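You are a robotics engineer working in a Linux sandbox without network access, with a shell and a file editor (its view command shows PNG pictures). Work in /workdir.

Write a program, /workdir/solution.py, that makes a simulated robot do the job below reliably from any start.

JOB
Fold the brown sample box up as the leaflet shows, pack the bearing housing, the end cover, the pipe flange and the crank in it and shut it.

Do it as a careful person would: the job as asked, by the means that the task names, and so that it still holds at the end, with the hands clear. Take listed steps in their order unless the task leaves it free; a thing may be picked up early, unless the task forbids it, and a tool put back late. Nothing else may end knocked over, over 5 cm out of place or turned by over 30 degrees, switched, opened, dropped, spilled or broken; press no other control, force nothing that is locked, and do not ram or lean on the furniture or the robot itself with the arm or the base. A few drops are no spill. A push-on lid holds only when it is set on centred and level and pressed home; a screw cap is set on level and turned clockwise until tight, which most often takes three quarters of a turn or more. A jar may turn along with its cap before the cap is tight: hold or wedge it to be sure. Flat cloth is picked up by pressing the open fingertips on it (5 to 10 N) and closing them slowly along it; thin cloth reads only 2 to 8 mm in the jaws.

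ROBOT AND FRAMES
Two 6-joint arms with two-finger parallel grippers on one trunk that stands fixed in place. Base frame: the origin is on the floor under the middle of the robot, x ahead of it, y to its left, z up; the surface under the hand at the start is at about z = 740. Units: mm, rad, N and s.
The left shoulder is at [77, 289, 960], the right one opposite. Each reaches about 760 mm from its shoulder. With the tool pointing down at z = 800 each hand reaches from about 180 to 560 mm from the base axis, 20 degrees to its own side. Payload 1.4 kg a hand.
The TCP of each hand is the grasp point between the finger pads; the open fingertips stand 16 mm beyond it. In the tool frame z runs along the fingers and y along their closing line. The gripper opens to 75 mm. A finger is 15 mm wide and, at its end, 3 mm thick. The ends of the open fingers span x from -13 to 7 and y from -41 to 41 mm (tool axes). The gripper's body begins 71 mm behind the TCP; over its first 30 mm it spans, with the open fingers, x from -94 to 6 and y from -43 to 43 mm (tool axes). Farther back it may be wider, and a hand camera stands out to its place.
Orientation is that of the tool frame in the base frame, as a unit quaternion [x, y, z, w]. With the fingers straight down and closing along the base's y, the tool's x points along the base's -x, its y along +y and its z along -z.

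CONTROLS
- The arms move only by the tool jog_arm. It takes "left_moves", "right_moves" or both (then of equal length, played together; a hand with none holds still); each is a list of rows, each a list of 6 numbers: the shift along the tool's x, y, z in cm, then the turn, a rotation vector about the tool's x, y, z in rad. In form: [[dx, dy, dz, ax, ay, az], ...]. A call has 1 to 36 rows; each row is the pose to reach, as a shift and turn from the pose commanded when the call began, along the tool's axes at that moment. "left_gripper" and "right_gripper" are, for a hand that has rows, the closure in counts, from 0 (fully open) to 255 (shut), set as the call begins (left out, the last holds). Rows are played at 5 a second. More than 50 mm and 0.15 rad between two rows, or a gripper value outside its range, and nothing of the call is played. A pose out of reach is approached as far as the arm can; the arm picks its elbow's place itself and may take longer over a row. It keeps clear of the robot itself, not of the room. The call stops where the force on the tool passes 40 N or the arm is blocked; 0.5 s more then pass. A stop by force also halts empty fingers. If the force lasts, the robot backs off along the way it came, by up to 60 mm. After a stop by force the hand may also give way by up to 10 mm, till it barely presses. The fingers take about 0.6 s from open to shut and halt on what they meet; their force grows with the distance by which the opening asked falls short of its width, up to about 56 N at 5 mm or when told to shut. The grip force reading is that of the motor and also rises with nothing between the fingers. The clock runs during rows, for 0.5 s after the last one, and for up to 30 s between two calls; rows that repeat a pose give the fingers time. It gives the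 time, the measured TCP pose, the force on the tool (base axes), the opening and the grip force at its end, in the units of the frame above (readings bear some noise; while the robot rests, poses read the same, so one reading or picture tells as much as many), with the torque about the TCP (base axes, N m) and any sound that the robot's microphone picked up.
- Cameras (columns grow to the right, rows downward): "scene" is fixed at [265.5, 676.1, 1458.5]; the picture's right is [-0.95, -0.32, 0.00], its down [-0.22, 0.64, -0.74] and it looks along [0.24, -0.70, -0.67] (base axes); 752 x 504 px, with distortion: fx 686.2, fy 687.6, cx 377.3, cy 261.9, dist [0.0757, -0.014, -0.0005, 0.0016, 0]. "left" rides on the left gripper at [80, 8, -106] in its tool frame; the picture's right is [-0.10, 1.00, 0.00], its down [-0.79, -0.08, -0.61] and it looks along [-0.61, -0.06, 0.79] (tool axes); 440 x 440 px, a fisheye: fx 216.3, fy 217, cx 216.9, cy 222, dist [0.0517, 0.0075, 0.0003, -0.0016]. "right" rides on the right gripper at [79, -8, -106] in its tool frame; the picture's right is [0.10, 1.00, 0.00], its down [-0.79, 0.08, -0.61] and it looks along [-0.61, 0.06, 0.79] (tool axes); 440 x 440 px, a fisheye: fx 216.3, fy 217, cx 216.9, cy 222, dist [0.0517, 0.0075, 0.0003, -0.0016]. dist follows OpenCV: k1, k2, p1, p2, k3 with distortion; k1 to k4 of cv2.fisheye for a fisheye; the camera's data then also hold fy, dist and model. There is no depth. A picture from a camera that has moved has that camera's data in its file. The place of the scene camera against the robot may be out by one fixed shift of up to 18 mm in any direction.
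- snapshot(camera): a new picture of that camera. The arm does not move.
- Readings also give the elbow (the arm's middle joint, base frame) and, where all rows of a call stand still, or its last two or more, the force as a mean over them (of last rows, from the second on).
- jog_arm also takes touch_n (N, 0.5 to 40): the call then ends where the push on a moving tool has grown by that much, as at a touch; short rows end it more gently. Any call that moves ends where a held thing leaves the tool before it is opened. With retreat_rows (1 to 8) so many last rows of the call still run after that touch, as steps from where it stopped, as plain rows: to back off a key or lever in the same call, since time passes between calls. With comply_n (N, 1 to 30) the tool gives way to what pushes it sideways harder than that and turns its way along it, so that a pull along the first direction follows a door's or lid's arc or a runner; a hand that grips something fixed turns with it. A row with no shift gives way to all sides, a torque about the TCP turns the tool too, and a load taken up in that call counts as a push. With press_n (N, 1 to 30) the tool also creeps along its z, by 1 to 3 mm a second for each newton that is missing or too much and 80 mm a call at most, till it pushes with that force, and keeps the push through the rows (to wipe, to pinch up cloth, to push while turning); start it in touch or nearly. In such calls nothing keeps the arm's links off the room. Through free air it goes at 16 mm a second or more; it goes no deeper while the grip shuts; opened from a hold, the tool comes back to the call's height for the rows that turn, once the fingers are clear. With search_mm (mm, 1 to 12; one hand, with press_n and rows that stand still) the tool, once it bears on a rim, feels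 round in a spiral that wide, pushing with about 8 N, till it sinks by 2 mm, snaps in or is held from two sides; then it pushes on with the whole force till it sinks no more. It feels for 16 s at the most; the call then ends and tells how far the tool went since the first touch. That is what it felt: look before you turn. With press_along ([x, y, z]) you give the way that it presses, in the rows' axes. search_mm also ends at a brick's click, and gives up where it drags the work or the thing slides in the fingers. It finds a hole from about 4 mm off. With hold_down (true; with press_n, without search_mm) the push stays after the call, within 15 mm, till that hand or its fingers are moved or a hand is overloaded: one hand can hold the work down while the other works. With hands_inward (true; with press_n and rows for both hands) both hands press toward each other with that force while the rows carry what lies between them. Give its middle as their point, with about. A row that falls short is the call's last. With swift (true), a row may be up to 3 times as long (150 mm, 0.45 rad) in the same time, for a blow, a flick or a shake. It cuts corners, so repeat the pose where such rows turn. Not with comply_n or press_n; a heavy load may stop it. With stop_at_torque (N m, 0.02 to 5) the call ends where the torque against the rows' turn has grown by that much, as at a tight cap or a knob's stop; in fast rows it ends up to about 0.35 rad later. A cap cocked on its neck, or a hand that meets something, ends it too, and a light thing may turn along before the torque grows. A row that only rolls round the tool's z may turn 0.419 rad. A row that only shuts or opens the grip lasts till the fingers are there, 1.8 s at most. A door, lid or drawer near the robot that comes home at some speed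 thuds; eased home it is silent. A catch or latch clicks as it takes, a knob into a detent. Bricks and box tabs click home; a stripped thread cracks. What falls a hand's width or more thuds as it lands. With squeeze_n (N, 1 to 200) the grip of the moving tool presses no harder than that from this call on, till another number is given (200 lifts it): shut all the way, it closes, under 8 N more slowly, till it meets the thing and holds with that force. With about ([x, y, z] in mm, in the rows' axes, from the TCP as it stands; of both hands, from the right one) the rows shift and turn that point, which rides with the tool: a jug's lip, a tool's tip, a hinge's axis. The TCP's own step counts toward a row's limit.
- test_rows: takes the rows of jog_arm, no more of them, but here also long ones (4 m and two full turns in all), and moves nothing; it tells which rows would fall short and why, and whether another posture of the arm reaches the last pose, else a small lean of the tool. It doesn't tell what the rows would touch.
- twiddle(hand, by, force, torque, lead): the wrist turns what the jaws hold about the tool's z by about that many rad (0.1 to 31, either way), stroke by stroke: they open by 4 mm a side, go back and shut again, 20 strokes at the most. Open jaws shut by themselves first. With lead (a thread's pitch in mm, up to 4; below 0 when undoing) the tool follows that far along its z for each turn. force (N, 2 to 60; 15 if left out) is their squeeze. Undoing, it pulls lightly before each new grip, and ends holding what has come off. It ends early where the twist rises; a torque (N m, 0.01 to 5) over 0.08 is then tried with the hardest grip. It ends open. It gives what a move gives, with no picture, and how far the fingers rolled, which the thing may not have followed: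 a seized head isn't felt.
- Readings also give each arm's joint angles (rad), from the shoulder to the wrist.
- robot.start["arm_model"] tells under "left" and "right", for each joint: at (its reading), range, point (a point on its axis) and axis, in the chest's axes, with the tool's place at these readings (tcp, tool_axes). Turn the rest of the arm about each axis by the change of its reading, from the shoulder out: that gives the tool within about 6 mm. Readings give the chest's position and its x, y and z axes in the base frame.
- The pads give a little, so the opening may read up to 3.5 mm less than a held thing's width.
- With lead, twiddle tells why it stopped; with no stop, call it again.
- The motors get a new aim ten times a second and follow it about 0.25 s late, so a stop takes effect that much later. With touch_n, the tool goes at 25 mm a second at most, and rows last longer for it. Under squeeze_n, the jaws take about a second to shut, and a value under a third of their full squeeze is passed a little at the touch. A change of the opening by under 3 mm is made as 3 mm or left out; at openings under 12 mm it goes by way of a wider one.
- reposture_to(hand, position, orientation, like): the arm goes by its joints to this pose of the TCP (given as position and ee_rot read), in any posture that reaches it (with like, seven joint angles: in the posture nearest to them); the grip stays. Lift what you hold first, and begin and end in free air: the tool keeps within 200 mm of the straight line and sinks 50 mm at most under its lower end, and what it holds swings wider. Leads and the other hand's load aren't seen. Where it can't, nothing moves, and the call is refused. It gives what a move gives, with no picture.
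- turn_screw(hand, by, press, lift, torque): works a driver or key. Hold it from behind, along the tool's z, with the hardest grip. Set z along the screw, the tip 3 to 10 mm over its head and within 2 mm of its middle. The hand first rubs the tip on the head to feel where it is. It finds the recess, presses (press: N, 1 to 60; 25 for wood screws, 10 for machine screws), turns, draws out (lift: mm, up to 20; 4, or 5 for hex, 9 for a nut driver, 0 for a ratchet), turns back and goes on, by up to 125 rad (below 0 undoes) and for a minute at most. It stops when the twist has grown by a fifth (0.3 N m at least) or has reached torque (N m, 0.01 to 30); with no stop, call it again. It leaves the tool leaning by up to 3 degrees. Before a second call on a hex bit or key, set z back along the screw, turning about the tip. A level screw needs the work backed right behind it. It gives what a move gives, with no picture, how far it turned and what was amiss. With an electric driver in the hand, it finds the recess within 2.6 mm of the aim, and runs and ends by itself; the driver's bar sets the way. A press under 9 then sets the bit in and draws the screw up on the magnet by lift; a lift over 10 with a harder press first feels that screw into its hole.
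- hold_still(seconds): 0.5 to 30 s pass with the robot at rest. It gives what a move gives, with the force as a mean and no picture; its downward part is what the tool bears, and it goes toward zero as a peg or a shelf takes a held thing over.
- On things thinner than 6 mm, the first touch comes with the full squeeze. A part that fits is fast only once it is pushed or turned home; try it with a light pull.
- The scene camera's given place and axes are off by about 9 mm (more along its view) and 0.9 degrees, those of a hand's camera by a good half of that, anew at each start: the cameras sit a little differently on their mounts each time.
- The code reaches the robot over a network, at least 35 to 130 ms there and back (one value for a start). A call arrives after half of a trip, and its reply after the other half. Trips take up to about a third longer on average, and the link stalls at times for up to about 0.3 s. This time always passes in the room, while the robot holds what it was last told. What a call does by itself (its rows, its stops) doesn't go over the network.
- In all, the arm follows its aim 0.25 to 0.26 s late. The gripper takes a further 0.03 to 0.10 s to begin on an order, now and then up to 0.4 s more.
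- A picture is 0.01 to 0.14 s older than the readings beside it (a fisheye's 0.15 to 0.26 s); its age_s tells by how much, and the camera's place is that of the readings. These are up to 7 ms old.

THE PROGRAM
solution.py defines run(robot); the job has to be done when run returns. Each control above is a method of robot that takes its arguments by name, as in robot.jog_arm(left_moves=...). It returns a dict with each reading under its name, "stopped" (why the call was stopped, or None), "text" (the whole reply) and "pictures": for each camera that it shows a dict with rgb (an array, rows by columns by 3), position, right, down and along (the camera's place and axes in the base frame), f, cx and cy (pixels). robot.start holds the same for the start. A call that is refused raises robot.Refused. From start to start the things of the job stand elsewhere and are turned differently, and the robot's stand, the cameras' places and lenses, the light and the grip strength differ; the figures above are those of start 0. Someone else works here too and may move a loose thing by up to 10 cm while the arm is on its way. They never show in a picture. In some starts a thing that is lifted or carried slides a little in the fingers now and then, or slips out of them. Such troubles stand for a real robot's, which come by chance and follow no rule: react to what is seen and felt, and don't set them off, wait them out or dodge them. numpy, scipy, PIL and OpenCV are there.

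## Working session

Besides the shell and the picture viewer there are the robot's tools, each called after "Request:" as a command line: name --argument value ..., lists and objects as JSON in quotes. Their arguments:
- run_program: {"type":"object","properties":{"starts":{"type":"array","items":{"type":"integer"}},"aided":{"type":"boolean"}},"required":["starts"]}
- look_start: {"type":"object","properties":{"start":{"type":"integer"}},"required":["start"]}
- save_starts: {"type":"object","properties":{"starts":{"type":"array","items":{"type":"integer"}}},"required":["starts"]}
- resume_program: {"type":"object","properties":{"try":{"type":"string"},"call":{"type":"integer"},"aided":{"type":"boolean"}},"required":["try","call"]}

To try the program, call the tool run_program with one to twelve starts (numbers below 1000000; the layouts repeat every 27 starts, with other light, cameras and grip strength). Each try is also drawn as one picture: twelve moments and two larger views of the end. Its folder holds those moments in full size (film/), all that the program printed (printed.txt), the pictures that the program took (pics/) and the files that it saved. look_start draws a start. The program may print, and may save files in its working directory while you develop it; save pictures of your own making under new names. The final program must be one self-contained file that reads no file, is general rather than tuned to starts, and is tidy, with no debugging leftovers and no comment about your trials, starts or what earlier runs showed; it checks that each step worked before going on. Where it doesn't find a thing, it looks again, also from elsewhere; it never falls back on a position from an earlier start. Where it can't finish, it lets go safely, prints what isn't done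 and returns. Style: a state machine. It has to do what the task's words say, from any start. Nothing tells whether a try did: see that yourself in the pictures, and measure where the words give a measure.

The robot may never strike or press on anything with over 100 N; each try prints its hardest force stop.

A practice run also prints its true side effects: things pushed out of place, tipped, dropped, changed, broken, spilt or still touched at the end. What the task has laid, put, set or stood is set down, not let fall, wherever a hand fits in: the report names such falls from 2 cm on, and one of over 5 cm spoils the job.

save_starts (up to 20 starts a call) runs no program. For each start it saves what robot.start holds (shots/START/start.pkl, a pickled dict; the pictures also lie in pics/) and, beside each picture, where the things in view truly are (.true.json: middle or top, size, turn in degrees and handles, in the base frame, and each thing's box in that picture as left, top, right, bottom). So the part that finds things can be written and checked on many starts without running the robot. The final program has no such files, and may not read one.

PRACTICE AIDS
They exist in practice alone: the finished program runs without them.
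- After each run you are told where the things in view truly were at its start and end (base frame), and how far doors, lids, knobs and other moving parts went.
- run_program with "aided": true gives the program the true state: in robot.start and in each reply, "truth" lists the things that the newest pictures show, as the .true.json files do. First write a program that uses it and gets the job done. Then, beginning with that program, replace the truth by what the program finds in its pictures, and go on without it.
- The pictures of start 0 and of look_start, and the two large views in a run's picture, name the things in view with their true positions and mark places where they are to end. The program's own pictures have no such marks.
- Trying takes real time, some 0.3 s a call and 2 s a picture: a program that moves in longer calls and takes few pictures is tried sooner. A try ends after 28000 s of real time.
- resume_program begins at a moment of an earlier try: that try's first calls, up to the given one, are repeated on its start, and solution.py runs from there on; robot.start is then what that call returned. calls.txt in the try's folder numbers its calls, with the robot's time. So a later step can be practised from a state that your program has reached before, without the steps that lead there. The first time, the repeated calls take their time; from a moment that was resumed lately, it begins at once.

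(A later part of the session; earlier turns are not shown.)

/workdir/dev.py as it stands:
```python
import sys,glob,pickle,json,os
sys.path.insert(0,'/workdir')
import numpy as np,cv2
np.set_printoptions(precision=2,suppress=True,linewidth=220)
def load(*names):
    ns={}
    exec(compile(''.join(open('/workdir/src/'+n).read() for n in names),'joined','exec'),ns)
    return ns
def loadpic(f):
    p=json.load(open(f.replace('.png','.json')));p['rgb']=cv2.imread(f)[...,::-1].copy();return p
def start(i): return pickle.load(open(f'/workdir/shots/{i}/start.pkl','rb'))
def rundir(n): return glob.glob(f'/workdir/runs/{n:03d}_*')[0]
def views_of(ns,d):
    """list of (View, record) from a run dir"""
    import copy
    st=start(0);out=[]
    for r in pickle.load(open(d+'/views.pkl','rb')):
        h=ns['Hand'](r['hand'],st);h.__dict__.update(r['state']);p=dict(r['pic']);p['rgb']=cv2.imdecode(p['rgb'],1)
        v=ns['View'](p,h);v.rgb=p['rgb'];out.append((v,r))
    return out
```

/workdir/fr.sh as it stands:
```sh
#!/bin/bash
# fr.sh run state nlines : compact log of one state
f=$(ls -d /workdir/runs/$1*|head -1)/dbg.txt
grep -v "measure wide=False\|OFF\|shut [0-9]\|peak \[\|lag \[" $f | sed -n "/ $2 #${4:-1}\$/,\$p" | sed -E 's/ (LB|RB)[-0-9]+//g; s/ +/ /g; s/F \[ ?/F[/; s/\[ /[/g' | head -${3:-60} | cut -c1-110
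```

```bash
cd /workdir; cat src/h_job.py
```

```text
# ---------------------------------------------------------------- moving the parts

GRASP_HEIGHT = 19.5                                 # where the pads take a boss
SLOTS = ((44, 32), (44, -26), (-44, -26), (-44, 32))


def clear_of_leaflet(tool, limit):
    """Whether the gripper's body stays short of what stands at the back of the table."""
    return all(x < limit - 10 or abs(y) > 330 for x, y, _ in apply(tool, BODY))


def grasps(part, place, hand):
    """Poses of the tool on a part's boss, the upright ones first."""
    boss = apply(place, part.boss) + (0, 0, GRASP_HEIGHT)
    inward = heading(hand.chain.shoulder - boss)
    for lean, spread in ((0, 90), (15, 45), (-15, 75), (30, 15), (-26, 90), (42, 15), (52, 0), (-35, 90)):
        axes = [pointing_down(inward + a) @ rot_y(-lean) for a in range(-spread, spread + 1, 15)]
        yield [pose(boss - r @ vec(-2, 0, 9), r) for r in axes]


class Packer:
    def __init__(self, rig, eyes):
        self.rig, self.eyes = rig, eyes

    def plan(self, hand, part, place, goals, rise):
        """The easiest (grasp, release, goal) that takes the part to one of these places."""
        for poses in grasps(part, place, hand):
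            options = []
            for grasp in poses:
                ease = hand.ease([grasp, shifted(grasp, (0, 0, rise))])
                if ease > 0.08 and clear_of_leaflet(grasp, self.eyes.limit):
                    for goal in goals:
                        release = goal @ inverse(place) @ grasp
                        askew = abs(wrap(heading(release[:, 0]) - 160 * hand.sign))
                        if askew < 70:
                            least = min(ease, hand.ease([release, shifted(release, (0, 0, rise))]), 0.3)
                            options.append((least - askew / 1000, least, grasp, release, goal))
            best = max(options, key=lambda option: option[0], default=None)
            if best and best[1] > 0.08:
                return best[2:]
        raise Trouble(f"the {hand.name} hand can't move the {part.name}")

    def move(self, hand, part, place, goals, over=0.0):
        """Takes a part by its boss to one of the goals, low over the table and then over a wall that high."""
        rig = self.rig
        grasp, release, goal = self.plan(hand, part, place, goals, max(over, 30) + 8)
        rig.approach(hand, shifted(grasp, (0, 0, 30)), clear_of=release, grip={hand: 62}, squeeze_n=200)
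        for _ in range(3):
            rig.move({hand: grasp}, step=12, rest=1, grip={hand: 62}, squeeze_n=200)
            rig.move({hand: grasp}, grip={hand: 0}, squeeze_n=25, rest=4)
            width = hand.width
            if width < part.diameter + 4:
                break
            rig.move({hand: grasp}, grip={hand: 62}, squeeze_n=200)
            grasp, release = (shifted(t, (0, 0, 4)) for t in (grasp, release))
        P('   grasp', part.name, width)
        if abs(width - part.diameter + 2) > 6:
            raise Trouble(f"the {part.name} isn't in the fingers")
        hand.load = part
        rig.move({hand: shifted(grasp, (0, 0, 34))}, step=15)
        path, height = [], apply(grasp, TIP)[2] - TABLE + 32
        if over:
            gate = shifted(release, (0, 125 * hand.sign, 0))
            rig.travel({hand: shifted(gate, (0, 0, 32))}, height=height)
            path = [shifted(gate, (0, 0, over + 7)), shifted(release, (0, 0, over + 5))]
        else:
            rig.travel({hand: shifted(release, (0, 0, 32))}, height=height)
        rig.move({hand: path + [shifted(release, (0, 0, 8)), shifted(release, (0, 0, -4))]}, step=14, rest=1)
        if hand.width < width - 6:
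            raise Trouble(f"the {part.name} has slipped out")
        hand.load = None
        rig.move({hand: hand.aim}, grip={hand: width + 14}, squeeze_n=200)
        rig.move({hand: shifted(release, (0, 0, 60))}, step=15)
        return goal


# ---------------------------------------------------------------- the job

def station(x, y, yaw):
    return pose((x, y, TABLE), rot_z(yaw))


RAISED = 9.5                                        # how high an edge must stand for a finger to get behind it
EAR_STATIONS = (station(415, 0, -90), station(415, 0, 90), station(404, -105, 0), station(412, -90, 20),
                station(390, -90, -20))


class Job:
    """The state machine. Each state looks, makes one move if its step isn't done, and names the next state."""

    STEPS = {"survey": ("finding the blank", 4), "clear": ("making room", 12), "lay_out": ("laying the blank out", 18),
             "sides": ("raising the sides", 22), "ears": ("tucking the ears in", 18),
             "front": ("rolling the front wall in", 22), "flap": ("creasing the flap", 14),
             "wings": ("creasing the wings", 28), "back": ("raising the back wall", 8),
             "pack": ("packing the parts", 20), "shut": ("shutting the lid", 10)}

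    def __init__(self, robot):
        self.rig = Rig(robot)
        self.eyes, self.folder = Eyes(self.rig), Folder(self.rig)
        self.packer = Packer(self.rig, self.eyes)
        self.state, self.passes = "survey", dict.fromkeys(self.STEPS, 0)
        self.places, self.packed = {}, {}
        self.seen = False

    def run(self):
        while self.state:
            self.passes[self.state] += 1
            if self.passes[self.state] > self.STEPS[self.state][1]:
                left = list(self.STEPS)[list(self.STEPS).index(self.state):]
                print("Not done:", ", ".join(self.STEPS[state][0] for state in left))
                break
            self.step()
        self.attempt(self.withdraw)

    def step(self):
        following = self.attempt(getattr(self, self.state))
        if following is False or self.rig.adrift:
            self.attempt(self.recover)
        if following in (False, self.state):
            self.seen = False
        else:
            self.state = following

    def attempt(self, action):
        try:
            return action()
        except (Trouble, self.rig.robot.Refused) as trouble:
            print(f"{self.state}: {trouble}")
            P('  TROUBLE', self.state, trouble)
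            return False

    def recover(self):
        """Sets down or lets go of what the hands hold, and lifts them clear."""
        rig = self.rig
        for hand in rig.hands.values():
            if hand.load and hand.width > 15:
                rig.move({hand: shifted(hand.pose, (0, 0, TABLE + 8 - apply(hand.pose, TIP)[2]))}, step=10)
            hand.load = None
            opening = hand.width + 14 if hand.width > 1 else 0
            rig.move({hand: hand.pose}, grip={hand: opening}, squeeze_n=200)
            q = hand.above(hand.pose, max(rig.headroom, apply(hand.pose, TIP)[2] - TABLE + 30))
            if q is not None:
                rig.move({hand: hand.true_pose(q)}, step=20)
        if rig.adrift:
            rig.anchor()

    def withdraw(self):
        self.rig.travel({hand: hand.stance(300, 300, 170) for hand in self.rig.hands.values()})

    def look(self, focus=0.0):
        """The box, seen anew if anything was done since the last look; focus is the y in it to look at."""
        folder = self.folder
        if not self.seen:
            folder.box = self.eyes.look(folder.box, folder.hoped, focus)
            folder.hoped, self.seen = {}, True
            self.rig.headroom = max(100.0, folder.box.extent()[2] - TABLE + 30)
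        return folder.box

    def nearer_hand(self, point):
        return self.rig.left if point[1] > self.folder.box.place[1, 3] else self.rig.right

    def bring(self, target, slack, pivot=(0, 0)):
        """Slides the box toward a station; True if it was there already."""
        box, middle = self.folder.box, pose((*pivot, 0))
        distance, angle = gap(box.place @ middle, target @ middle)
        if distance < slack[0] and angle < slack[1]:
            return True
        slide = self.folder.carry if box.angles["left side"] > 45 else self.folder.drag
        slide(box.glide(target, pivot, max(self.eyes.limit - 18, Box(target, box.angles).extent()[0])))
        return False

    def fold(self, hand, name, pin, stages, along=0.0, **manner):
        """Tips a flat panel up; once its edge stands clear, pins the card (x, y, lean) and sweeps the panel on."""
        folder, box = self.folder, self.folder.box
        if box.edge_height(name) <= RAISED:
            folder.lift(hand, name, along)
        else:
            other, (x, y, lean) = self.rig.other(hand), pin
            folder.hold(other, pinning(other, box.point(x, y, CARD), -box.hinge(list(stages[-1])[0])[:3, 0], lean))
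            folder.sweep(hand, name, stages, **manner)
            folder.let_go(other)

    def survey(self):
        self.rig.anchor()
        self.folder.box = self.eyes.calibrate(self.eyes.find_blank())
        self.eyes.feel(self.folder.box)
        return "clear"

    def fetch(self, part, goals, over=0.0):
        """Has a close look at a part and moves it; goals gives the places open to a hand."""
        place = self.places.pop(part)
        hand = self.rig.left if place[1, 3] > 0 else self.rig.right
        seen = self.eyes.close_look(hand, part, place)
        if seen is None:
            raise Trouble(f"the {part.name} isn't where it was")
        self.places[part] = seen
        if gap(seen, place)[0] > 30:
            raise Trouble(f"the {part.name} has been moved")
        del self.places[part]
        return self.packer.move(hand, part, seen, goals(hand), over)

    def clear(self):
        """Sets the parts aside that lie where the box will be slid and turned."""
        if len(self.places) < len(PARTS):
            self.places = self.eyes.find_parts(PARTS)
        part = next((p for p in self.places if abs(self.places[p][1, 3]) < 350 or self.places[p][0, 3] > 540), None)
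        if part is None:
            return "lay_out"

        def spots(hand):
            def room(spot):
                others = (np.linalg.norm(place[:2, 3] - spot) for place in self.places.values())
                return min([100, *others]) - spot[0] / 50 - abs(spot[1]) / 50
            best = max((vec(x, y * hand.sign) for x in range(380, 501, 20) for y in range(390, 471, 20)), key=room)
            return [station(*best, yaw) for yaw in range(0, 360, 45)]

        self.places[part] = self.fetch(part, spots)
        return "clear"

    def lay_out(self):
        """Slides the blank to where each hand reaches one of its sides."""
        box, limit = self.look(65), self.eyes.limit
        away = limit > 650 and wrap(heading(box.place[:, 0])) < 10
        target = station(min(375, limit - 320), 0, -90) if away else station(min(425, limit - 190), 0, 90)
        if not self.bring(target, (18, 9), (0, 65)):
            return "lay_out"
        self.eyes.feel(box)
        self.seen = False
        return "sides"

    def sides(self):
        box = self.look()
        for side in SIDES:
            name = side + " side"
            if box.angles[name] < 74:
                hand = self.nearer_hand(box.hinge(name)[:3, 3])
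                along = -30 * np.sign(box.hinge(name)[0, 1])
                self.fold(hand, name, (72 if side == "left" else -72, 0, -8), [{name: 138}], along, crush=True, ease_out=True)
                if self.folder.hoped[name] > 45:
                    self.folder.hoped = {name: 84, side + " front ear": -42, side + " back ear": -42}
                return "sides"
        return "ears"

    def front_station(self):
        return self.bring(station(380, -105, 0), (18, 6))

    def ears(self):
        folder, ears = self.folder, [name for name in PANELS if "ear" in name]
        folder.hoped = {name: folder.box.angles[name] for name in ears} | folder.hoped
        box = self.look()
        out = [name for name in ears if box.angles[name] < 66]
        if not out:
            return "front" if self.front_station() else "ears"
        for name in out:
            plan = folder.plan_ear(box, name)
            if plan:
                folder.tuck_ear(name, *plan)
                return "ears"
        for target in sorted(EAR_STATIONS, key=lambda target: gap(box.place, target)[1]):
            there = Box(target, box.angles)
            if there.extent()[0] < self.eyes.limit and folder.plan_ear(there, out[0]):
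                if not self.bring(target, (5, 2)):
                    return "ears"
        raise Trouble(f"the {out[0]} is out of reach")

    def front(self):
        box, rig, folder = self.look(-40), self.rig, self.folder
        if not self.front_station():
            return "front"
        wall, top, inner = (box.angles[name] for name in FRONT)
        if wall > 80 and top + inner > 160:
            folder.box = box.bent(LOCKED)
            return "flap"
        if wall + top + inner < 105:
            stages = [dict(zip(FRONT, angles)) for angles in ((45, 12, 22), (86, 15, 28), (88, 55, 42), (88, 80, 55))]
            if box.edge_height("inner wall") > RAISED and wall < 20:
                folder.seat_ears(rig.right)
            self.fold(rig.right, "inner wall", (0, 50, -20), stages, lean=(-30, -5))
        else:
            folder.hold(rig.left, pinning(rig.left, box.point(0, 50, CARD), -box.place[:3, 1], -20))
            folder.roll_in(rig.right)
            folder.let_go(rig.left)
        return "front"

    def flap(self):
        box = self.look(200)
        if box.angles["flap"] > 92:
            return "wings"
        if self.front_station():
            self.fold(self.rig.left, "flap", (0, 138, -8), [{"flap": 138}], crush=True)
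        return "flap"

    def lid_station(self, slack):
        place = station(min(350, self.eyes.limit - 285), 5, 85) @ pose((0, -187, 0))
        return self.bring(place, slack, (0, 187))

    def wings(self):
        box = self.look(170)
        if not self.lid_station((15, 6)):
            return "wings"
        for hand, name in ((self.rig.left, "right wing"), (self.rig.right, "left wing")):
            if box.angles[name] < 46:
                self.fold(hand, name, (-68 * hand.sign, 190, -8), [{name: 105 if box.angles[name] < 35 else 115}])
                return "wings"
        return "back"

    def back(self):
        box = self.look(130)
        if box.angles["back wall"] > 23:
            return "pack"
        if self.lid_station((22, 9)):
            self.folder.raise_lid(self.rig.left, "right wing")
        return "back"

    def pack(self):
        box = self.look(30)
        for part, place in list(self.packed.items()):
            if not self.eyes.saw_metal(apply(box.place @ place, part.boss + (0, 0, BOSS))):
                del self.packed[part]
        if not self.bring(station(412, 0, 90), (14, 5)):
            return "pack"
        loose = [part for part in PARTS if part not in self.packed]
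        if not loose:
            return "shut"
        if any(part not in self.places for part in loose):
            self.places = self.eyes.find_parts(loose)
        if not self.places:
            raise Trouble(f"the {loose[0].name} isn't to be seen")
        part = min(self.places, key=lambda part: gap(self.places[part], box.place)[0])
        within = inverse(box.place) @ self.places[part]
        free = [slot for slot in SLOTS if all(np.linalg.norm(p[:2, 3] - slot) > 30 for p in self.packed.values())]

        def spots(hand):
            slot = max(free, key=lambda slot: slot[0] * hand.sign)
            turns = range(0, 360, 30 if part.period == 120 else min(part.period, 180))
            return [box.place @ pose((*slot, CARD), rot_z(yaw)) for yaw in turns]

        if any(np.linalg.norm(within[:2, 3] - slot) < 9 for slot in free):
            del self.places[part]
        else:
            inside = np.all(np.abs(within[:2, 3]) < (96, 76))
            within = inverse(box.place) @ self.fetch(part, spots, over=0 if inside else 41)
        self.packed[part] = within
        return "pack"

    def shut(self):
        box = self.look(30)
        slope = box.angles["back wall"] + box.angles["lid"]
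        if slope > 176:
            return None
        if slope < 125:
            self.folder.lower_lid()
        else:
            self.folder.press_lid(self.rig.left)
        return "shut"


def run(robot):
    Job(robot).run()
```

```bash
cd /workdir; cat src/x_dev.py; cat tr.py; ./fr.sh 068_start29 front 70
```

```text
import pickle, traceback, time, glob, copy
np.set_printoptions(precision=1,suppress=True,linewidth=220)
LOG=[];VIEWS=[];OUT=open('dbg.txt','w');G={};T0=time.time()
def P(*a,**k): print(*a,file=OUT,**k);OUT.flush()
_call=Rig.call
def tname(n): return n.replace('brown sample box','').replace('lid wing','wing').replace('lid flap','flap').strip() or 'box'
def call(self,control,**k):
    G['g']=self;err=None
    try: r=_call(self,control,**k)
    except Stopped as e: err=e;r=G['reply']
    except Exception as e:
        P('   REFUSED',control,str(e)[:300]);raise
    self.truth=getattr(self,'truth',{})
    if 'truth' in r:
        self.fresh={tname(t['name']):t for t in r['truth']};self.truth.update(self.fresh)
    if 'clock' in r: self.last=r
    if r.get('stopped'): P('   STOP',len(LOG)+1,r['stopped'][:200])
    for key,v in r.items():
        if ('sound' in key or 'heard' in key or 'microphone' in key) and v: P('   SOUND',key,v)
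    LOG.append(dict(name=control,args=k,r={a:b for a,b in r.items() if a!='pictures'},q={h.name:h.q.copy() for h in self.hands.values()},sent={h.name:h.sent_q.copy() for h in self.hands.values()},travel={h.name:h.travel.copy() for h in self.hands.values()}))
    if err: raise err
    return r
Rig.call=call
_play=Rig.play
def play(self,rows,options):
    _play(self,rows,options);LOG[-1]['sent']={h.name:h.sent_q.copy() for h in self.hands.values()}
Rig.play=play
_read=Hand.read
def _rd(self,reply): G['reply']=reply;_read(self,reply)
Hand.read=_rd
_vinit=View.__init__
def vinit(self,picture,hand):
    _vinit(self,picture,hand);g=G['g']
    pic=dict(picture);pic['rgb']=cv2.imencode('.png',np.ascontiguousarray(picture['rgb']))[1]
    VIEWS.append(dict(call=len(LOG),pic=pic,hand=hand.name,state={k:copy.deepcopy(v) for k,v in hand.__dict__.items() if k not in('chain','load')},truth=copy.deepcopy(g.truth),fresh=copy.deepcopy(getattr(g,'fresh',{})),tag=G.get('tag')))
View.__init__=vinit
SHORT={'left side':'LS','right side':'RS','left front ear':'LF','right front ear':'RF','left back ear':'LB','right back ear':'RB','front wall':'F','wall top':'T','inner wall':'I','back wall':'B','lid':'L','left wing':'LW','right wing':'RW','flap':'FL'}
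def truebox(truth,fresh):
    b=truth['box'];A=[(0,0)];Bp=[b['centre'][:2]]
    for n,p in PANELS.items():
        if n in fresh and p.parent=='base': A.append(p.hinge[:2,3]);Bp.append(fresh[n]['pivot'][:2])
    A,Bp=np.array(A,float),np.array(Bp,float);yaw=b['yaw']
    if len(A)>2:
        a,c=A-A.mean(0),Bp-Bp.mean(0);yaw=np.degrees(np.arctan2((a[:,0]*c[:,1]-a[:,1]*c[:,0]).sum(),(a*c).sum()))
    r=rot_z(yaw);o=Bp.mean(0)-r[:2,:2]@A.mean(0)
    return Box(pose((*o,740),r),{n:truth[n]['now'] for n in SHORT if n in truth})
def save():
    pickle.dump(LOG,open('log.pkl','wb'));pickle.dump(VIEWS,open('views.pkl','wb'))
    pickle.dump(STATES,open('states.pkl','wb'))
STATES={};MODE=dict(fix=False,stop=None,resume=None)
def REP(hand,tag,point=TIP):
    j=G.get('job');b=j.folder.box if j else None
    p=apply(hand.pose,point);f=hand.push(point)
    if b is not None: p=apply(inverse(b.place),p);f=b.place[:3,:3].T@f
    P('     ',len(LOG)+G.get('base',0),hand.name[0],tag,p,'F',f,'w',round(hand.width,1))
def fmt(b): return f'({b.place[0,3]:.0f},{b.place[1,3]:.0f},{heading(b.place[:,0]):.1f}) '+' '.join(f'{SHORT[n]}{b.angles[n]:.0f}' for n in SHORT if abs(b.angles[n])>1.5)
_measure=measure
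def measure(box,hoped,views,wide):
    t=time.process_time();r=_measure(box,hoped,views,wide)
    VIEWS[-1].setdefault('measure',[]).append(dict(place=box.place,angles=box.angles,hoped=dict(hoped),wide=wide,n=len(views),out=(r[0].place,r[0].angles,r[1])))
    P(f'    measure wide={wide} share {r[1]:.2f} {time.process_time()-t:.1f}s');return r
_look=Eyes.look
def look(self,box,hoped,focus):
    g=self.rig
    try: seen=_look(self,box,hoped,focus)
    except Trouble as e:
        if not(MODE['fix'] and 'box' in g.truth and 'made out' in str(e)): raise
        seen=None
    if seen: P('    seen',fmt(seen))
    if 'box' in g.truth:
        t=truebox(g.truth,g.fresh);j=G['job']
        if seen and not any(v>5 for v in t.angles.values()): j.gauge=seen.place@inverse(t.place)
        t.place=getattr(j,'gauge',np.eye(4))@t.place;P('    true',fmt(t))
        if seen:
            d={SHORT[n]:round(seen.angles[n]-t.angles[n]) for n in SHORT if abs(seen.angles[n]-t.angles[n])>7 and n not in FRONT[1:]}
            e=gap(seen.place,t.place)
            if d or e[0]>4 or e[1]>1.5: P('    OFF',d,np.round(e,1))
        if MODE['fix']:
            if not seen or e[0]>12 or e[1]>4: P('    FIXED ALL');return t
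            big={n:t.angles[n] for n in SHORT if abs(seen.angles[n]-t.angles[n])>9}
            if big: P('    FIXED',list(big));seen=seen.bent(big)
    return seen
Eyes.look=look
_cal=Eyes.calibrate
def cal(self,box):
    P('    rough',fmt(box));r=_cal(self,box);P('    cal',fmt(r),'limit',self.limit)
    if 'box' in self.rig.truth: P('    true',fmt(truebox(self.rig.truth,self.rig.fresh)))
    return r
Eyes.calibrate=cal
_cl=Eyes.close_look
def cl(self,hand,part,place):
    r=_cl(self,hand,part,place);t=self.rig.truth.get(part.name)
    P('    part',part.name,'far',place[:2,3],'close',None if r is None else (r[:2,3],round(heading(r[:,0]))),'true',t and (t['centre'],t['yaw']));return r
Eyes.close_look=cl
def freeze(j):
    return copy.deepcopy(dict(clock=getattr(j.rig,'last',{}).get('clock',0),state=j.state,passes=j.passes,places={p.name:v for p,v in j.places.items()},packed={p.name:v for p,v in j.packed.items()},seen=j.seen,
        box=j.folder.box and (j.folder.box.place,j.folder.box.angles),hoped=j.folder.hoped,limit=j.eyes.limit,headroom=j.rig.headroom,truth=getattr(j.rig,'truth',{}),
        hands={n:{k:v for k,v in h.__dict__.items() if k not in('chain','load')} for n,h in j.rig.hands.items()},
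        extra={k:v for k,v in j.__dict__.items() if k not in('rig','eyes','folder','packer','state','passes','places','packed','seen')},
        start={k:v for k,v in G['start'].items() if k!='pictures'}))
def thaw(robot,s):
    class R: start=s['start']
    j=Job(R);j.rig.robot=robot;by={p.name:p for p in PARTS};G['start']=s['start']
    j.state,j.seen=s['state'],s['seen'];j.passes.update(s['passes']);j.passes[j.state]-=1
    j.places={by[k]:v for k,v in s['places'].items()};j.packed={by[k]:v for k,v in s['packed'].items()}
    j.folder.box=s['box'] and Box(*s['box']);j.folder.hoped=s['hoped'];j.eyes.limit=s['limit'];j.rig.headroom=s['headroom'];j.rig.truth=s['truth']
    for n,h in j.rig.hands.items(): h.__dict__.update(s['hands'][n])
    j.__dict__.update(s['extra']);return j
class Halt(Exception): pass
_step=Job.step
def step(self):
    n=len(LOG)+G.get('base',0);G['tag']=self.state;STATES.setdefault(n,freeze(self))
    if MODE['stop'] and MODE['stop'](self): raise Halt()
    P(f"{n} t={getattr(self.rig,'last',{}).get('clock',0):.0f} {self.state} #{self.passes[self.state]}");_step(self);save()
Job.step=step
for _n in('lift','seat_ears','sweep','tuck_ear','roll_in','raise_lid','lower_lid','press_lid'):
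    def _w(f,n):
        def w(self,*a,**k):
            P('   >',n,*[x.name if isinstance(x,Hand) else x for x in a if isinstance(x,(Hand,str))]);return f(self,*a,**k)
        return w
    setattr(Folder,_n,_w(getattr(Folder,_n),_n))
def run(robot):
    if MODE['resume']:
        q=np.array(robot.start['left_joint angles']+robot.start['right_joint angles']);q=q[[0,1,3,4,5,6,7,8,10,11,12,13]]
        C=[(np.abs(np.r_[s['hands']['left']['q'],s['hands']['right']['q']]-q).max()+1e-3*abs(s.get('clock',robot.start['clock'])-robot.start['clock']),d,n,s) for d,n in MODE['resume'] for s in [pickle.load(open(f'/workdir/runs/{d}/states.pkl','rb'))[n]]]
        e,d,n,s=min(C,key=lambda c:c[0]);P('resume',d,n,round(e,3));G['base']=n;j=thaw(robot,s)
    else: G['start']=robot.start;j=Job(robot)
    G['job']=j
    try: MODE.get('main',Job.run)(j)
    except Halt: P('halted')
    except Exception: P(traceback.format_exc());print(traceback.format_exc()[-300:])
    P('END',j.state,list(j.passes.values()),'calls',len(LOG),'clock',j.rig.last['clock'],'real',round(time.time()-T0));save()
from dev import *
ns=load('a_core.py','b_box.py');globals().update({k:v for k,v in ns.items() if not k.startswith('__')})
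np.set_printoptions(precision=1)
SHORT={'left side':'LS','right side':'RS','left front ear':'LF','right front ear':'RF','left back ear':'LB','right back ear':'RB','front wall':'F','wall top':'T','inner wall':'I','back wall':'B','lid':'L','left wing':'LW','right wing':'RW','flap':'FL'}
def tname(n): return n.replace('brown sample box','').replace('lid wing','wing').replace('lid flap','flap').strip() or 'box'
d=glob.glob(f'runs/{sys.argv[1]}*')[0];a,b=int(sys.argv[2]),int(sys.argv[3]);hs=sys.argv[4:]
L=pickle.load(open(d+'/log.pkl','rb'));S=pickle.load(open(d+'/states.pkl','rb'));base=min(S)
ks=[k for k in S if k>=b and S[k]['box']] or [max(S)]
prev={}
for n in range(a,b+1):
    l=L[n-base-1];k=min([k for k in S if k>n+2] or [max(S)]);s=S[k];place=s['box'][0];out=f"{n} {l['name'][:4]} "
    for hn in hs:
        h=Hand(hn,s['start']);h.__dict__.update(s['hands'][hn]);h.q=l['q'][hn];h.sent_q=l['sent'][hn]
        t=inverse(place)@h.pose
        out+=f"{hn[0]} {apply(t,TIP)} aim {apply(inverse(place)@h.aim,TIP)} z{(100*t[:2,2]).round()} F{place[:3,:3].T@h.push()} w{l['r'].get(hn+'_gripper_width',0):.0f} "
    T={SHORT[tname(t['name'])]:t['now'] for t in l['r'].get('truth',[]) if tname(t['name']) in SHORT}
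    out+=' '.join(f'{k}{v:.0f}' for k,v in T.items() if abs(v-prev.get(k,0))>0.9);prev.update(T);print(out,l['r'].get('heard',''))
285 t=487 front #1
 > lift right inner wall
 288 r touched [-1.4 -141.9 -1.3] F[-0.1 -0.9 -12.7] w 36.5
 290 r pinched [-1.5 -143.9 -3.2] F[-0. -1.8 -19.5] w 36.4
 293 r rolled [-1.6 -135.4 9.9] F[0.6 -1.2 -14.8] w 33.5
295 t=506 front #2
 seen (388,-108,-1.2) LS91 RS92 LF85 RF88 I13
 true (387,-107,-0.9) LS90 RS92 LF87 RF88 I12
 > lift right inner wall
 302 r touched [-0.4 -140.9 -2.1] F[-0.1 -1. -12.3] w 36.5
 304 r pinched [0.5 -142.9 -2.9] F[-0.1 -1.8 -19.7] w 36.5
 307 r rolled [0.3 -134.7 9.4] F[0.4 -1. -14.7] w 33.2
309 t=528 front #3
 seen (387,-108,-1.3) LS91 RS92 LF85 RF88 I20
 true (387,-108,-0.9) LS90 RS92 LF87 RF88 I20
 > seat_ears right
 315 r seated [-73.1 -73.6 35.8] F[-0.1 -0.2 -4.1] w 0.0
 318 r seated [70.8 -76.2 35.7] F[0. 0.2 -4.5] w 0.0
 > sweep right inner wall
 332 r follow 68/68 extra 0.1 [0.4 -48.5 20.7] F[-0.1 -1. -6.9] w 23.9
335 t=579 front #4
 seen (385,-111,-1.7) LS91 RS92 LF85 RF88 F34 T40 I28
 true (386,-109,-1.3) LS92 RS92 LF88 RF89 F39 I63
 > sweep right inner wall
 347 r follow 40/40 extra -2.0 [-3.6 -50.4 15.4] F[-0.1 0.1 -1.3] w 23.9
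350 t=608 front #5
 seen (386,-111,-1.8) LS92 RS92 LF85 RF88 F34 T40 I27
 true (386,-109,-1.3) LS92 RS92 LF88 RF89 F39 I62
 > sweep right inner wall
 362 r follow 41/41 extra -2.0 [-2.9 -47.6 17.5] F[-0.1 0. -0.9] w 23.9
365 t=636 front #6
 seen (385,-110,-1.8) LS92 RS92 LF85 RF88 F34 T40 I27
 true (386,-109,-1.3) LS92 RS92 LF88 RF89 F39 I61
 > sweep right inner wall
 377 r follow 41/41 extra -2.0 [-3.6 -48.4 16.8] F[-0. 0.2 -1.4] w 23.9
380 t=665 front #7
 seen (385,-110,-1.7) LS92 RS92 LF85 RF88 F34 T40 I27
 true (385,-108,-1.3) LS92 RS92 LF88 RF88 F39 I62
 > sweep right inner wall
 396 r follow 38/41 extra 3.3 [-2.7 -47.8 28.4] F[0.2 -1.7 -12.5] w 23.7
399 t=698 front #8
 seen (384,-114,-1.7) LS92 RS92 LF85 RF88 F46 T39 I35
 true (385,-108,-1.3) LS92 RS92 LF88 RF89 F46 T4 I73
 > roll_in right
 409 r follow 21/22 extra -2.0 [-2. -88. 29.8] F[0.2 0.8 -0. ] w 41.6
 417 r pressed [0.7 -63.8 -0.9] F[0. -1.4 -17. ] w 17.9
421 t=728 front #9
 seen (384,-111,-1.6) LS92 RS90 LF85 RF88 F51 T45 I37
 true (385,-108,-1.3) LS92 RS92 LF88 RF89 F52 T10 I80
 > roll_in right
 431 r follow 20/20 extra -2.0 [-1.6 -83.1 30. ] F[0.3 2.8 -0.8] w 41.9
 STOP 436 stopped in row 2 (right hand): the held thing left the tool; the commanded pose is now the measured 
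 440 r pressed [-1.6 -65.3 -1.4] F[0.1 -1.6 -17.3] w 20.2
450 t=767 front #10
 seen (382,-110,-1.9) LS92 RS90 LF85 RF88 F51 T45 I37
 true (383,-108,-1.7) LS92 RS92 LF88 RF88 F52 T10 I81
 > roll_in right
 460 r follow 20/20 extra -2.0 [-1.6 -84. 29.8] F[0. 3. -1.] w 41.7
 468 r pressed [-0.3 -64. -1.2] F[0.2 -1.5 -17. ] w 23.2
472 t=798 front #11
 seen (381,-110,-2.0) LS93 RS91 LF85 RF88 F51 T44 I37
 true (383,-108,-1.7) LS92 RS92 LF88 RF88 F52 T8 I81
 > roll_in right
 482 r follow 20/20 extra -2.0 [-0.9 -79.7 29.8] F[0. 2.3 -0.2] w 42.4
 490 r pressed [-0. -66.4 -1.1] F[-0.1 -1.2 -17. ] w 18.3
494 t=829 front #12
 seen (382,-110,-1.8) LS93 RS91 LF85 RF88 F51 T44 I37
 true (383,-108,-1.7) LS92 RS92 LF88 RF88 F52 T9 I81
 > roll_in right
 504 r follow 20/20 extra -1.9 [-2. -84.2 29.3] F[-0. 2.8 -0.7] w 42.1
```

```bash
cd /workdir; ./fr.sh 068_start28 front 50; ls runs/068_start28
```

```text
338 t=576 front #1
 > lift right inner wall
 341 r touched [1.2 -143.3 -1.6] F[-0.1 -0.6 -12.6] w 37.8
 343 r pinched [1.7 -145.9 -2.1] F[-0.1 -1.6 -20.1] w 36.1
 346 r rolled [1. -137.2 10.1] F[0.3 -0.9 -14.9] w 33.6
348 t=596 front #2
 seen (382,-110,0.4) LS90 RS89 LF91 RF83 I15
 true (383,-109,0.4) LS90 RS90 LF94 RF85 I12
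 > lift right inner wall
 355 r touched [0.9 -141.5 -1.5] F[-0.1 -0.8 -12.6] w 36.1
 357 r pinched [0.7 -144. -2.5] F[-0.1 -1.6 -19.9] w 35.8
 360 r rolled [-0.4 -136.1 9.8] F[0.7 -0.8 -14.9] w 33.3
362 t=616 front #3
 seen (383,-111,0.3) LS90 RS89 LF91 RF83 I21
 true (383,-111,0.4) LS90 RS90 LF94 RF85 I20
 > seat_ears right
 368 r seated [-72.6 -74. 36.1] F[-0.1 -0.1 -4.1] w 0.0
 371 r seated [69. -76. 35.1] F[0.2 0.2 -4.3] w 0.0
 > sweep right inner wall
 385 r follow 67/67 extra 0.1 [0.4 -48.6 21.1] F[-0.1 -0.8 -6.8] w 23.8
388 t=668 front #4
 seen (381,-114,0.1) LS90 RS88 LF91 RF83 F57 T41 I24
 true (382,-111,0.4) LS92 RS90 LF92 RF86 F51 T45 I31
 > roll_in right
 398 r follow 20/20 extra -2.0 [-1.6 -79.3 30.3] F[-0.1 3. -0.9] w 42.6
 406 r pressed [0.5 -71.1 4. ] F[-0. -0.4 -20.6] w 8.7
410 t=701 front #5
 seen (381,-112,0.2) LS91 RS89 LF91 RF83 F55 T48 I66
 true (382,-110,0.0) LS92 RS90 LF90 RF87 F52 T52 I62
 > roll_in right
 420 r follow 16/16 extra -2.0 [-1.7 -77.4 31.4] F[0.2 3.4 -1. ] w 42.3
 428 r pressed [-0.3 -72.5 -0.2] F[-0.2 -0.4 -18.2] w 8.7
432 t=733 front #6
 seen (381,-110,-0.2) LS91 RS88 LF91 RF83 F87 T102 I79
 true (382,-110,0.0) LS92 RS90 LF90 RF90 F90 T73 I105
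436 t=736 flap #1
 > lift left flap
 439 l touched [0.1 273. -1. ] F[-0.1 0.7 -13.1] w 42.6
 441 l pinched [0.5 275.5 -2.1] F[0. 1.8 -20.6] w 42.6
 444 l rolled [0.7 258.3 3.5] F[0.5 1.9 -13.7] w 8.7
446 t=755 flap #2
 seen (381,-109,0.1) LS91 RS89 LF90 RF90 F89 T80 I99 FL19
 true (382,-108,0.2) LS92 RS90 LF90 RF90 F90 T75 I104 FL17
 > sweep left flap
 458 l follow 40/40 extra -2.0 [1. 240.1 16.4] F[-0.2 -3.9 -3.7] w 24.1
464 t=786 flap #3
 seen (382,-109,0.2) LS91 RS90 LF90 RF90 F89 T80 I99 FL104
 true (382,-108,0.2) LS92 RS90 LF90 RF90 F90 T75 I103 FL102
468 t=789 wings #1
 carry left 9
calls.txt
dbg.txt
film
film.png
log.pkl
pics
printed.txt
solution.py
states.pkl
views.pkl
```

```bash
cd /workdir; python3 tr.py 068_start29 319 335 right; echo; python3 tr.py 068_start28 372 408 right
```

```text
319 jog_ r [ 70.  -75.9  58.7] aim [ 72.6 -74.8  62. ] z[-1. -0.] F[-0.1 -0.2  1.1] w0 RF88 RS92 I20 LF87 RB95 LS92 
320 jog_ r [ -69.7 -286.1  159.5] aim [ -70.9 -286.2  160. ] z[-0. -0.] F[-0.  -0.   0.1] w0 LB86 
321 jog_ r [ -69.8 -286.7  159.5] aim [ -70.9 -286.2  160. ] z[-0. -0.] F[0.  0.1 0.2] w0  
322 jog_ r [   3.3 -155.    37.1] aim [  -0.  -152.5   36. ] z[ 1. 50.] F[-0.2  0.9 -1.3] w24  
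323 jog_ r [   0.5 -139.7   13.4] aim [  -3.  -126.9   16.2] z[ 0. 52.] F[-0.2  3.7 -1.8] w24 I22 T2 
324 jog_ r [   0.2 -129.3   37.8] aim [  -1.2 -120.2   46.5] z[ 0. 52.] F[-0.3  1.3  1.7] w24 I30 T6 F13 
325 jog_ r [   0.2 -110.3   59.4] aim [ -1.5 -98.1  68.5] z[-0. 52.] F[-0.2  2.4  1.1] w24 I33 T8 F33 
326 jog_ r [  0.7 -89.9  71.9] aim [ -0.7 -78.9  79. ] z[-0. 51.] F[-0.2  2.4  0.3] w24 F52 
327 jog_ r [  1.2 -63.2  75.8] aim [ -0.6 -56.   77.1] z[ 1. 46.] F[-0.4  2.  -1.4] w24 F75 
328 jog_ r [  0.7 -44.1  71.4] aim [ -1.5 -41.   64. ] z[ 1. 38.] F[-0.2  2.1 -4.2] w24 F91 RF90 LF90 
329 jog_ r [  1.  -35.8  61.8] aim [ -1.5 -32.5  51. ] z[ 1. 30.] F[-0.1  2.4 -6.1] w24 I49 T15 
330 jog_ r [  0.9 -32.4  51.7] aim [ -2.2 -31.1  37.9] z[ 1. 24.] F[-0.1  2.1 -7.1] w24 I69 
331 jog_ r [  0.7 -34.6  37.1] aim [ -3.9 -37.   23.4] z[ 0. 16.] F[-0.   1.1 -7.1] w24 I102 
332 jog_ r [  0.3 -36.6  21.9] aim [ -5.4 -45.2   8.1] z[-0. 10.] F[-0.1 -0.6 -7. ] w24 I126 T13 F86 
333 hold r [  2.2 -34.1  21.9] aim [ -3.3 -43.1   8.1] z[-0. 10.] F[-0.1 -0.6 -6.8] w24  
334 jog_ r [   1.2 -101.6  101.1] aim [   2.5 -100.9  103.8] z[-1. 50.] F[ 0.1 -0.3  0.7] w24 I63 T2 F39 LF88 
335 jog_ r [   1.7 -101.6  101. ] aim [   2.5 -100.9  103.8] z[-1. 50.] F[ 0.  -0.3  0.8] w24  

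372 jog_ r [ 71.9 -73.8  59.2] aim [ 72.6 -74.8  62. ] z[-0. -0.] F[-0.1 -0.4  1.3] w0 RF84 RS92 I20 LF94 RB80 LS92 
373 jog_ r [ -71.8 -284.2  159.3] aim [ -74.4 -284.1  160. ] z[-0.  0.] F[-0.1 -0.1  0.1] w0 LB86 
374 jog_ r [ -71.8 -284.2  159.3] aim [ -74.4 -284.1  160. ] z[-0.  0.] F[-0.1 -0.1  0.1] w0  
375 jog_ r [   0.1 -153.3   37.9] aim [  -0.  -152.4   36.5] z[ 0. 49.] F[ 0.   0.6 -0.6] w24  
376 jog_ r [  -0.9 -139.5   13.2] aim [  -3.3 -126.5   16.6] z[-1. 52.] F[ 0.2  3.7 -1.6] w24 I24 T2 
377 jog_ r [  -1.4 -127.9   37.7] aim [  -1.4 -119.9   47. ] z[-1. 52.] F[0.  0.9 2.4] w24 I32 T7 F14 
378 jog_ r [  -0.8 -109.2   59.4] aim [ -1.9 -97.5  68.8] z[-0. 52.] F[-0.2  2.1  1.9] w24 I33 F36 RF86 RS90 
379 jog_ r [  0.4 -86.9  72.1] aim [ -1.1 -75.7  79.3] z[-0. 51.] F[-0.1  2.5  0.3] w24 F58 RF87 
380 jog_ r [  0.1 -59.6  73.7] aim [ -1.  -51.5  76. ] z[-0. 44.] F[-0.1  2.2 -0.9] w24 F80 RF89 
381 jog_ r [ -0.3 -44.   68.2] aim [ -1.7 -38.7  62.1] z[-0. 36.] F[-0.1  2.5 -4.3] w24 I37 T10 F91 RF90 
382 jog_ r [  0.4 -37.1  59.1] aim [ -1.7 -31.2  48.3] z[ 1. 28.] F[-0.2  2.8 -6.5] w24 I51 T17 RF92 
383 jog_ r [ -0.2 -33.3  47.3] aim [ -2.7 -32.   34.6] z[ 0. 22.] F[-0.1  1.9 -6.6] w24 I58 T33 
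384 jog_ r [  0.2 -34.4  33.5] aim [ -4.4 -39.4  19. ] z[ 0. 15.] F[-0.1  0.4 -7.5] w24 T61 
385 jog_ r [  0.4 -36.7  22.3] aim [ -5.2 -44.6   9. ] z[ 0. 10.] F[-0.1 -0.5 -6.8] w24 T79 RF90 
386 hold r [  2.4 -33.1  22.3] aim [ -3.2 -41.    9. ] z[ 0. 10.] F[-0.1 -0.5 -6.8] w24 I56 T82 
387 jog_ r [   0.4 -100.5  101.4] aim [  2.2 -99.9 103.8] z[-1. 49.] F[ 0.2 -0.3  1.1] w24 I31 T45 F51 LF92 RF86 
388 jog_ r [   0.6 -100.5  101.3] aim [  2.2 -99.9 103.8] z[-1. 49.] F[ 0.1 -0.3  1.1] w24  
389 jog_ r [   1.6 -191.3  167.1] aim [   1.7 -190.7  170. ] z[-1.  1.] F[ 0.2 -0.1  1.6] w0  
390 hold r [   1.6 -191.3  167.1] aim [   1.7 -190.7  170. ] z[-1.  1.] F[ 0.2 -0.1  1.6] w0  
391 snap r [   1.6 -191.3  167.1] aim [   1.7 -190.7  170. ] z[-1.  1.] F[ 0.2 -0.1  1.6] w0  
392 snap r [   1.6 -191.3  167.1] aim [   1.7 -190.7  170. ] z[-1.  1.] F[ 0.2 -0.1  1.6] w0  
393 jog_ r [ -71.6 -282.7  160.7] aim [ -71.7 -284.4  160. ] z[-1.  0.] F[ 0.2 -0.3 -0.9] w0  
394 jog_ r [ -71.5 -282.8  161.2] aim [ -71.7 -284.4  160. ] z[-1.  0.] F[ 0.2 -0.3 -1.2] w0  
395 jog_ r [   0.9 -121.6   67.3] aim [  -0.  -117.7   65.2] z[ 0. 71.] F[ 0.4  2.2 -2.1] w42  
396 jog_ r [   0.9 -120.2   41.9] aim [  -0.  -117.7   40.2] z[ 0. 71.] F[ 0.3  1.5 -1.3] w42  
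397 jog_ r [ -0.7 -94.   41.1] aim [ -1.2 -91.8  43.7] z[-1. 72.] F[0.1 0.5 0.2] w42 F57 
398 jog_ r [ -1.3 -65.1  45.8] aim [ -3.1 -56.8  50.2] z[-1. 74.] F[-0.   3.2 -0.7] w43 F79 RF89 
399 jog_ r [ -1.4 -57.   38.6] aim [ -2.8 -48.7  37. ] z[-1. 56.] F[ 0.1  3.8 -3.7] w39 T48 F91 RF90 
400 jog_ r [ -0.5 -56.6  29.3] aim [ -1.6 -52.4  24.5] z[-0. 32.] F[-0.1  1.8 -3.8] w35 T68 I40 
401 jog_ r [  0.3 -60.1  22. ] aim [ -1.6 -58.3  11.8] z[-0. 14.] F[ 0.1  1.4 -6.1] w28 T82 I51 F88 
402 jog_ r [ -0.6 -62.5  14.6] aim [ -2.1 -64.3   2. ] z[-0.  7.] F[ 0.1  0.4 -7.2] w24 T92 I57 LF91 
403 jog_ r [ -0.1 -62.9   4.5] aim [ -3.9 -68.2  -7.7] z[0. 6.] F[ 0.  -0.1 -6.8] w24 I60 T97 LF90 
404 jog_ r [  0.2 -62.9   5.7] aim [ -1.  -65.2   2. ] z[0. 7.] F[ 0.  -0.3 -2.1] w24  
405 jog_ r [ -0.3 -69.9   7.1] aim [  0.2 -70.6   4.9] z[-0.  3.] F[ 0.1 -0.5 -1.5] w9 I110 F90 T70 
406 jog_ r [  0.5 -71.1   4. ] aim [-12.2 -82.1 -31. ] z[0. 1.] F[ -0.   -0.4 -20.6] w9 I109 T71 
407 jog_ r [  1.2 -70.1   7.5] aim [ -0.  -72.9   6.4] z[0. 2.] F[-0.  -0.6 -0.6] w9  
408 jog_ r [  0.1 -72.3   7. ] aim [ -0.3 -74.8   6.4] z[-0.  1.] F[ 0.1 -0.6 -0.3] w60 I108 T70 
```

```bash
cd /workdir; ls runs | tr '\n' ' '
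```

```text
003_start3 004_start3 005_start3 006_start3 007_start3 008_start3 009_start3 010_start3 011_start3 012_start3 013_start3 014_start3 015_start3 016_start3 017_start3 018_start3 019_start3 020_start3 021_start3 022_start3 023_start3 024_start3 025_start3 026_start3 027_start3 028_start3 029_start3 030_start3 031_start3 032_start3 033_start3 034_start3 035_start3 036_start3 037_start3 038_start3 039_start3 040_start3 041_start3 042_start3 043_start3 044_start3 045_start3 046_start3 047_start3 048_start3 049_start3 050_start3 051_start3 052_start3 053_start1 053_start11 053_start3 053_start5 054_start1 054_start11 054_start24 054_start3 055_start0 055_start10 055_start11 055_start3 056_start3 057_start0 057_start10 057_start11 057_start3 058_start3 059_start3 060_start3 061_start0 061_start10 061_start11 061_start3 062_start3 063_start0 064_start3 065_start27 065_start28 065_start33 065_start37 065_start38 065_start40 065_start43 065_start51 066_start37 067_start51 068_start28 068_start29 068_start31 068_start33 068_start37 068_start38 068_start40 068_start42 068_start43 068_start51 
```

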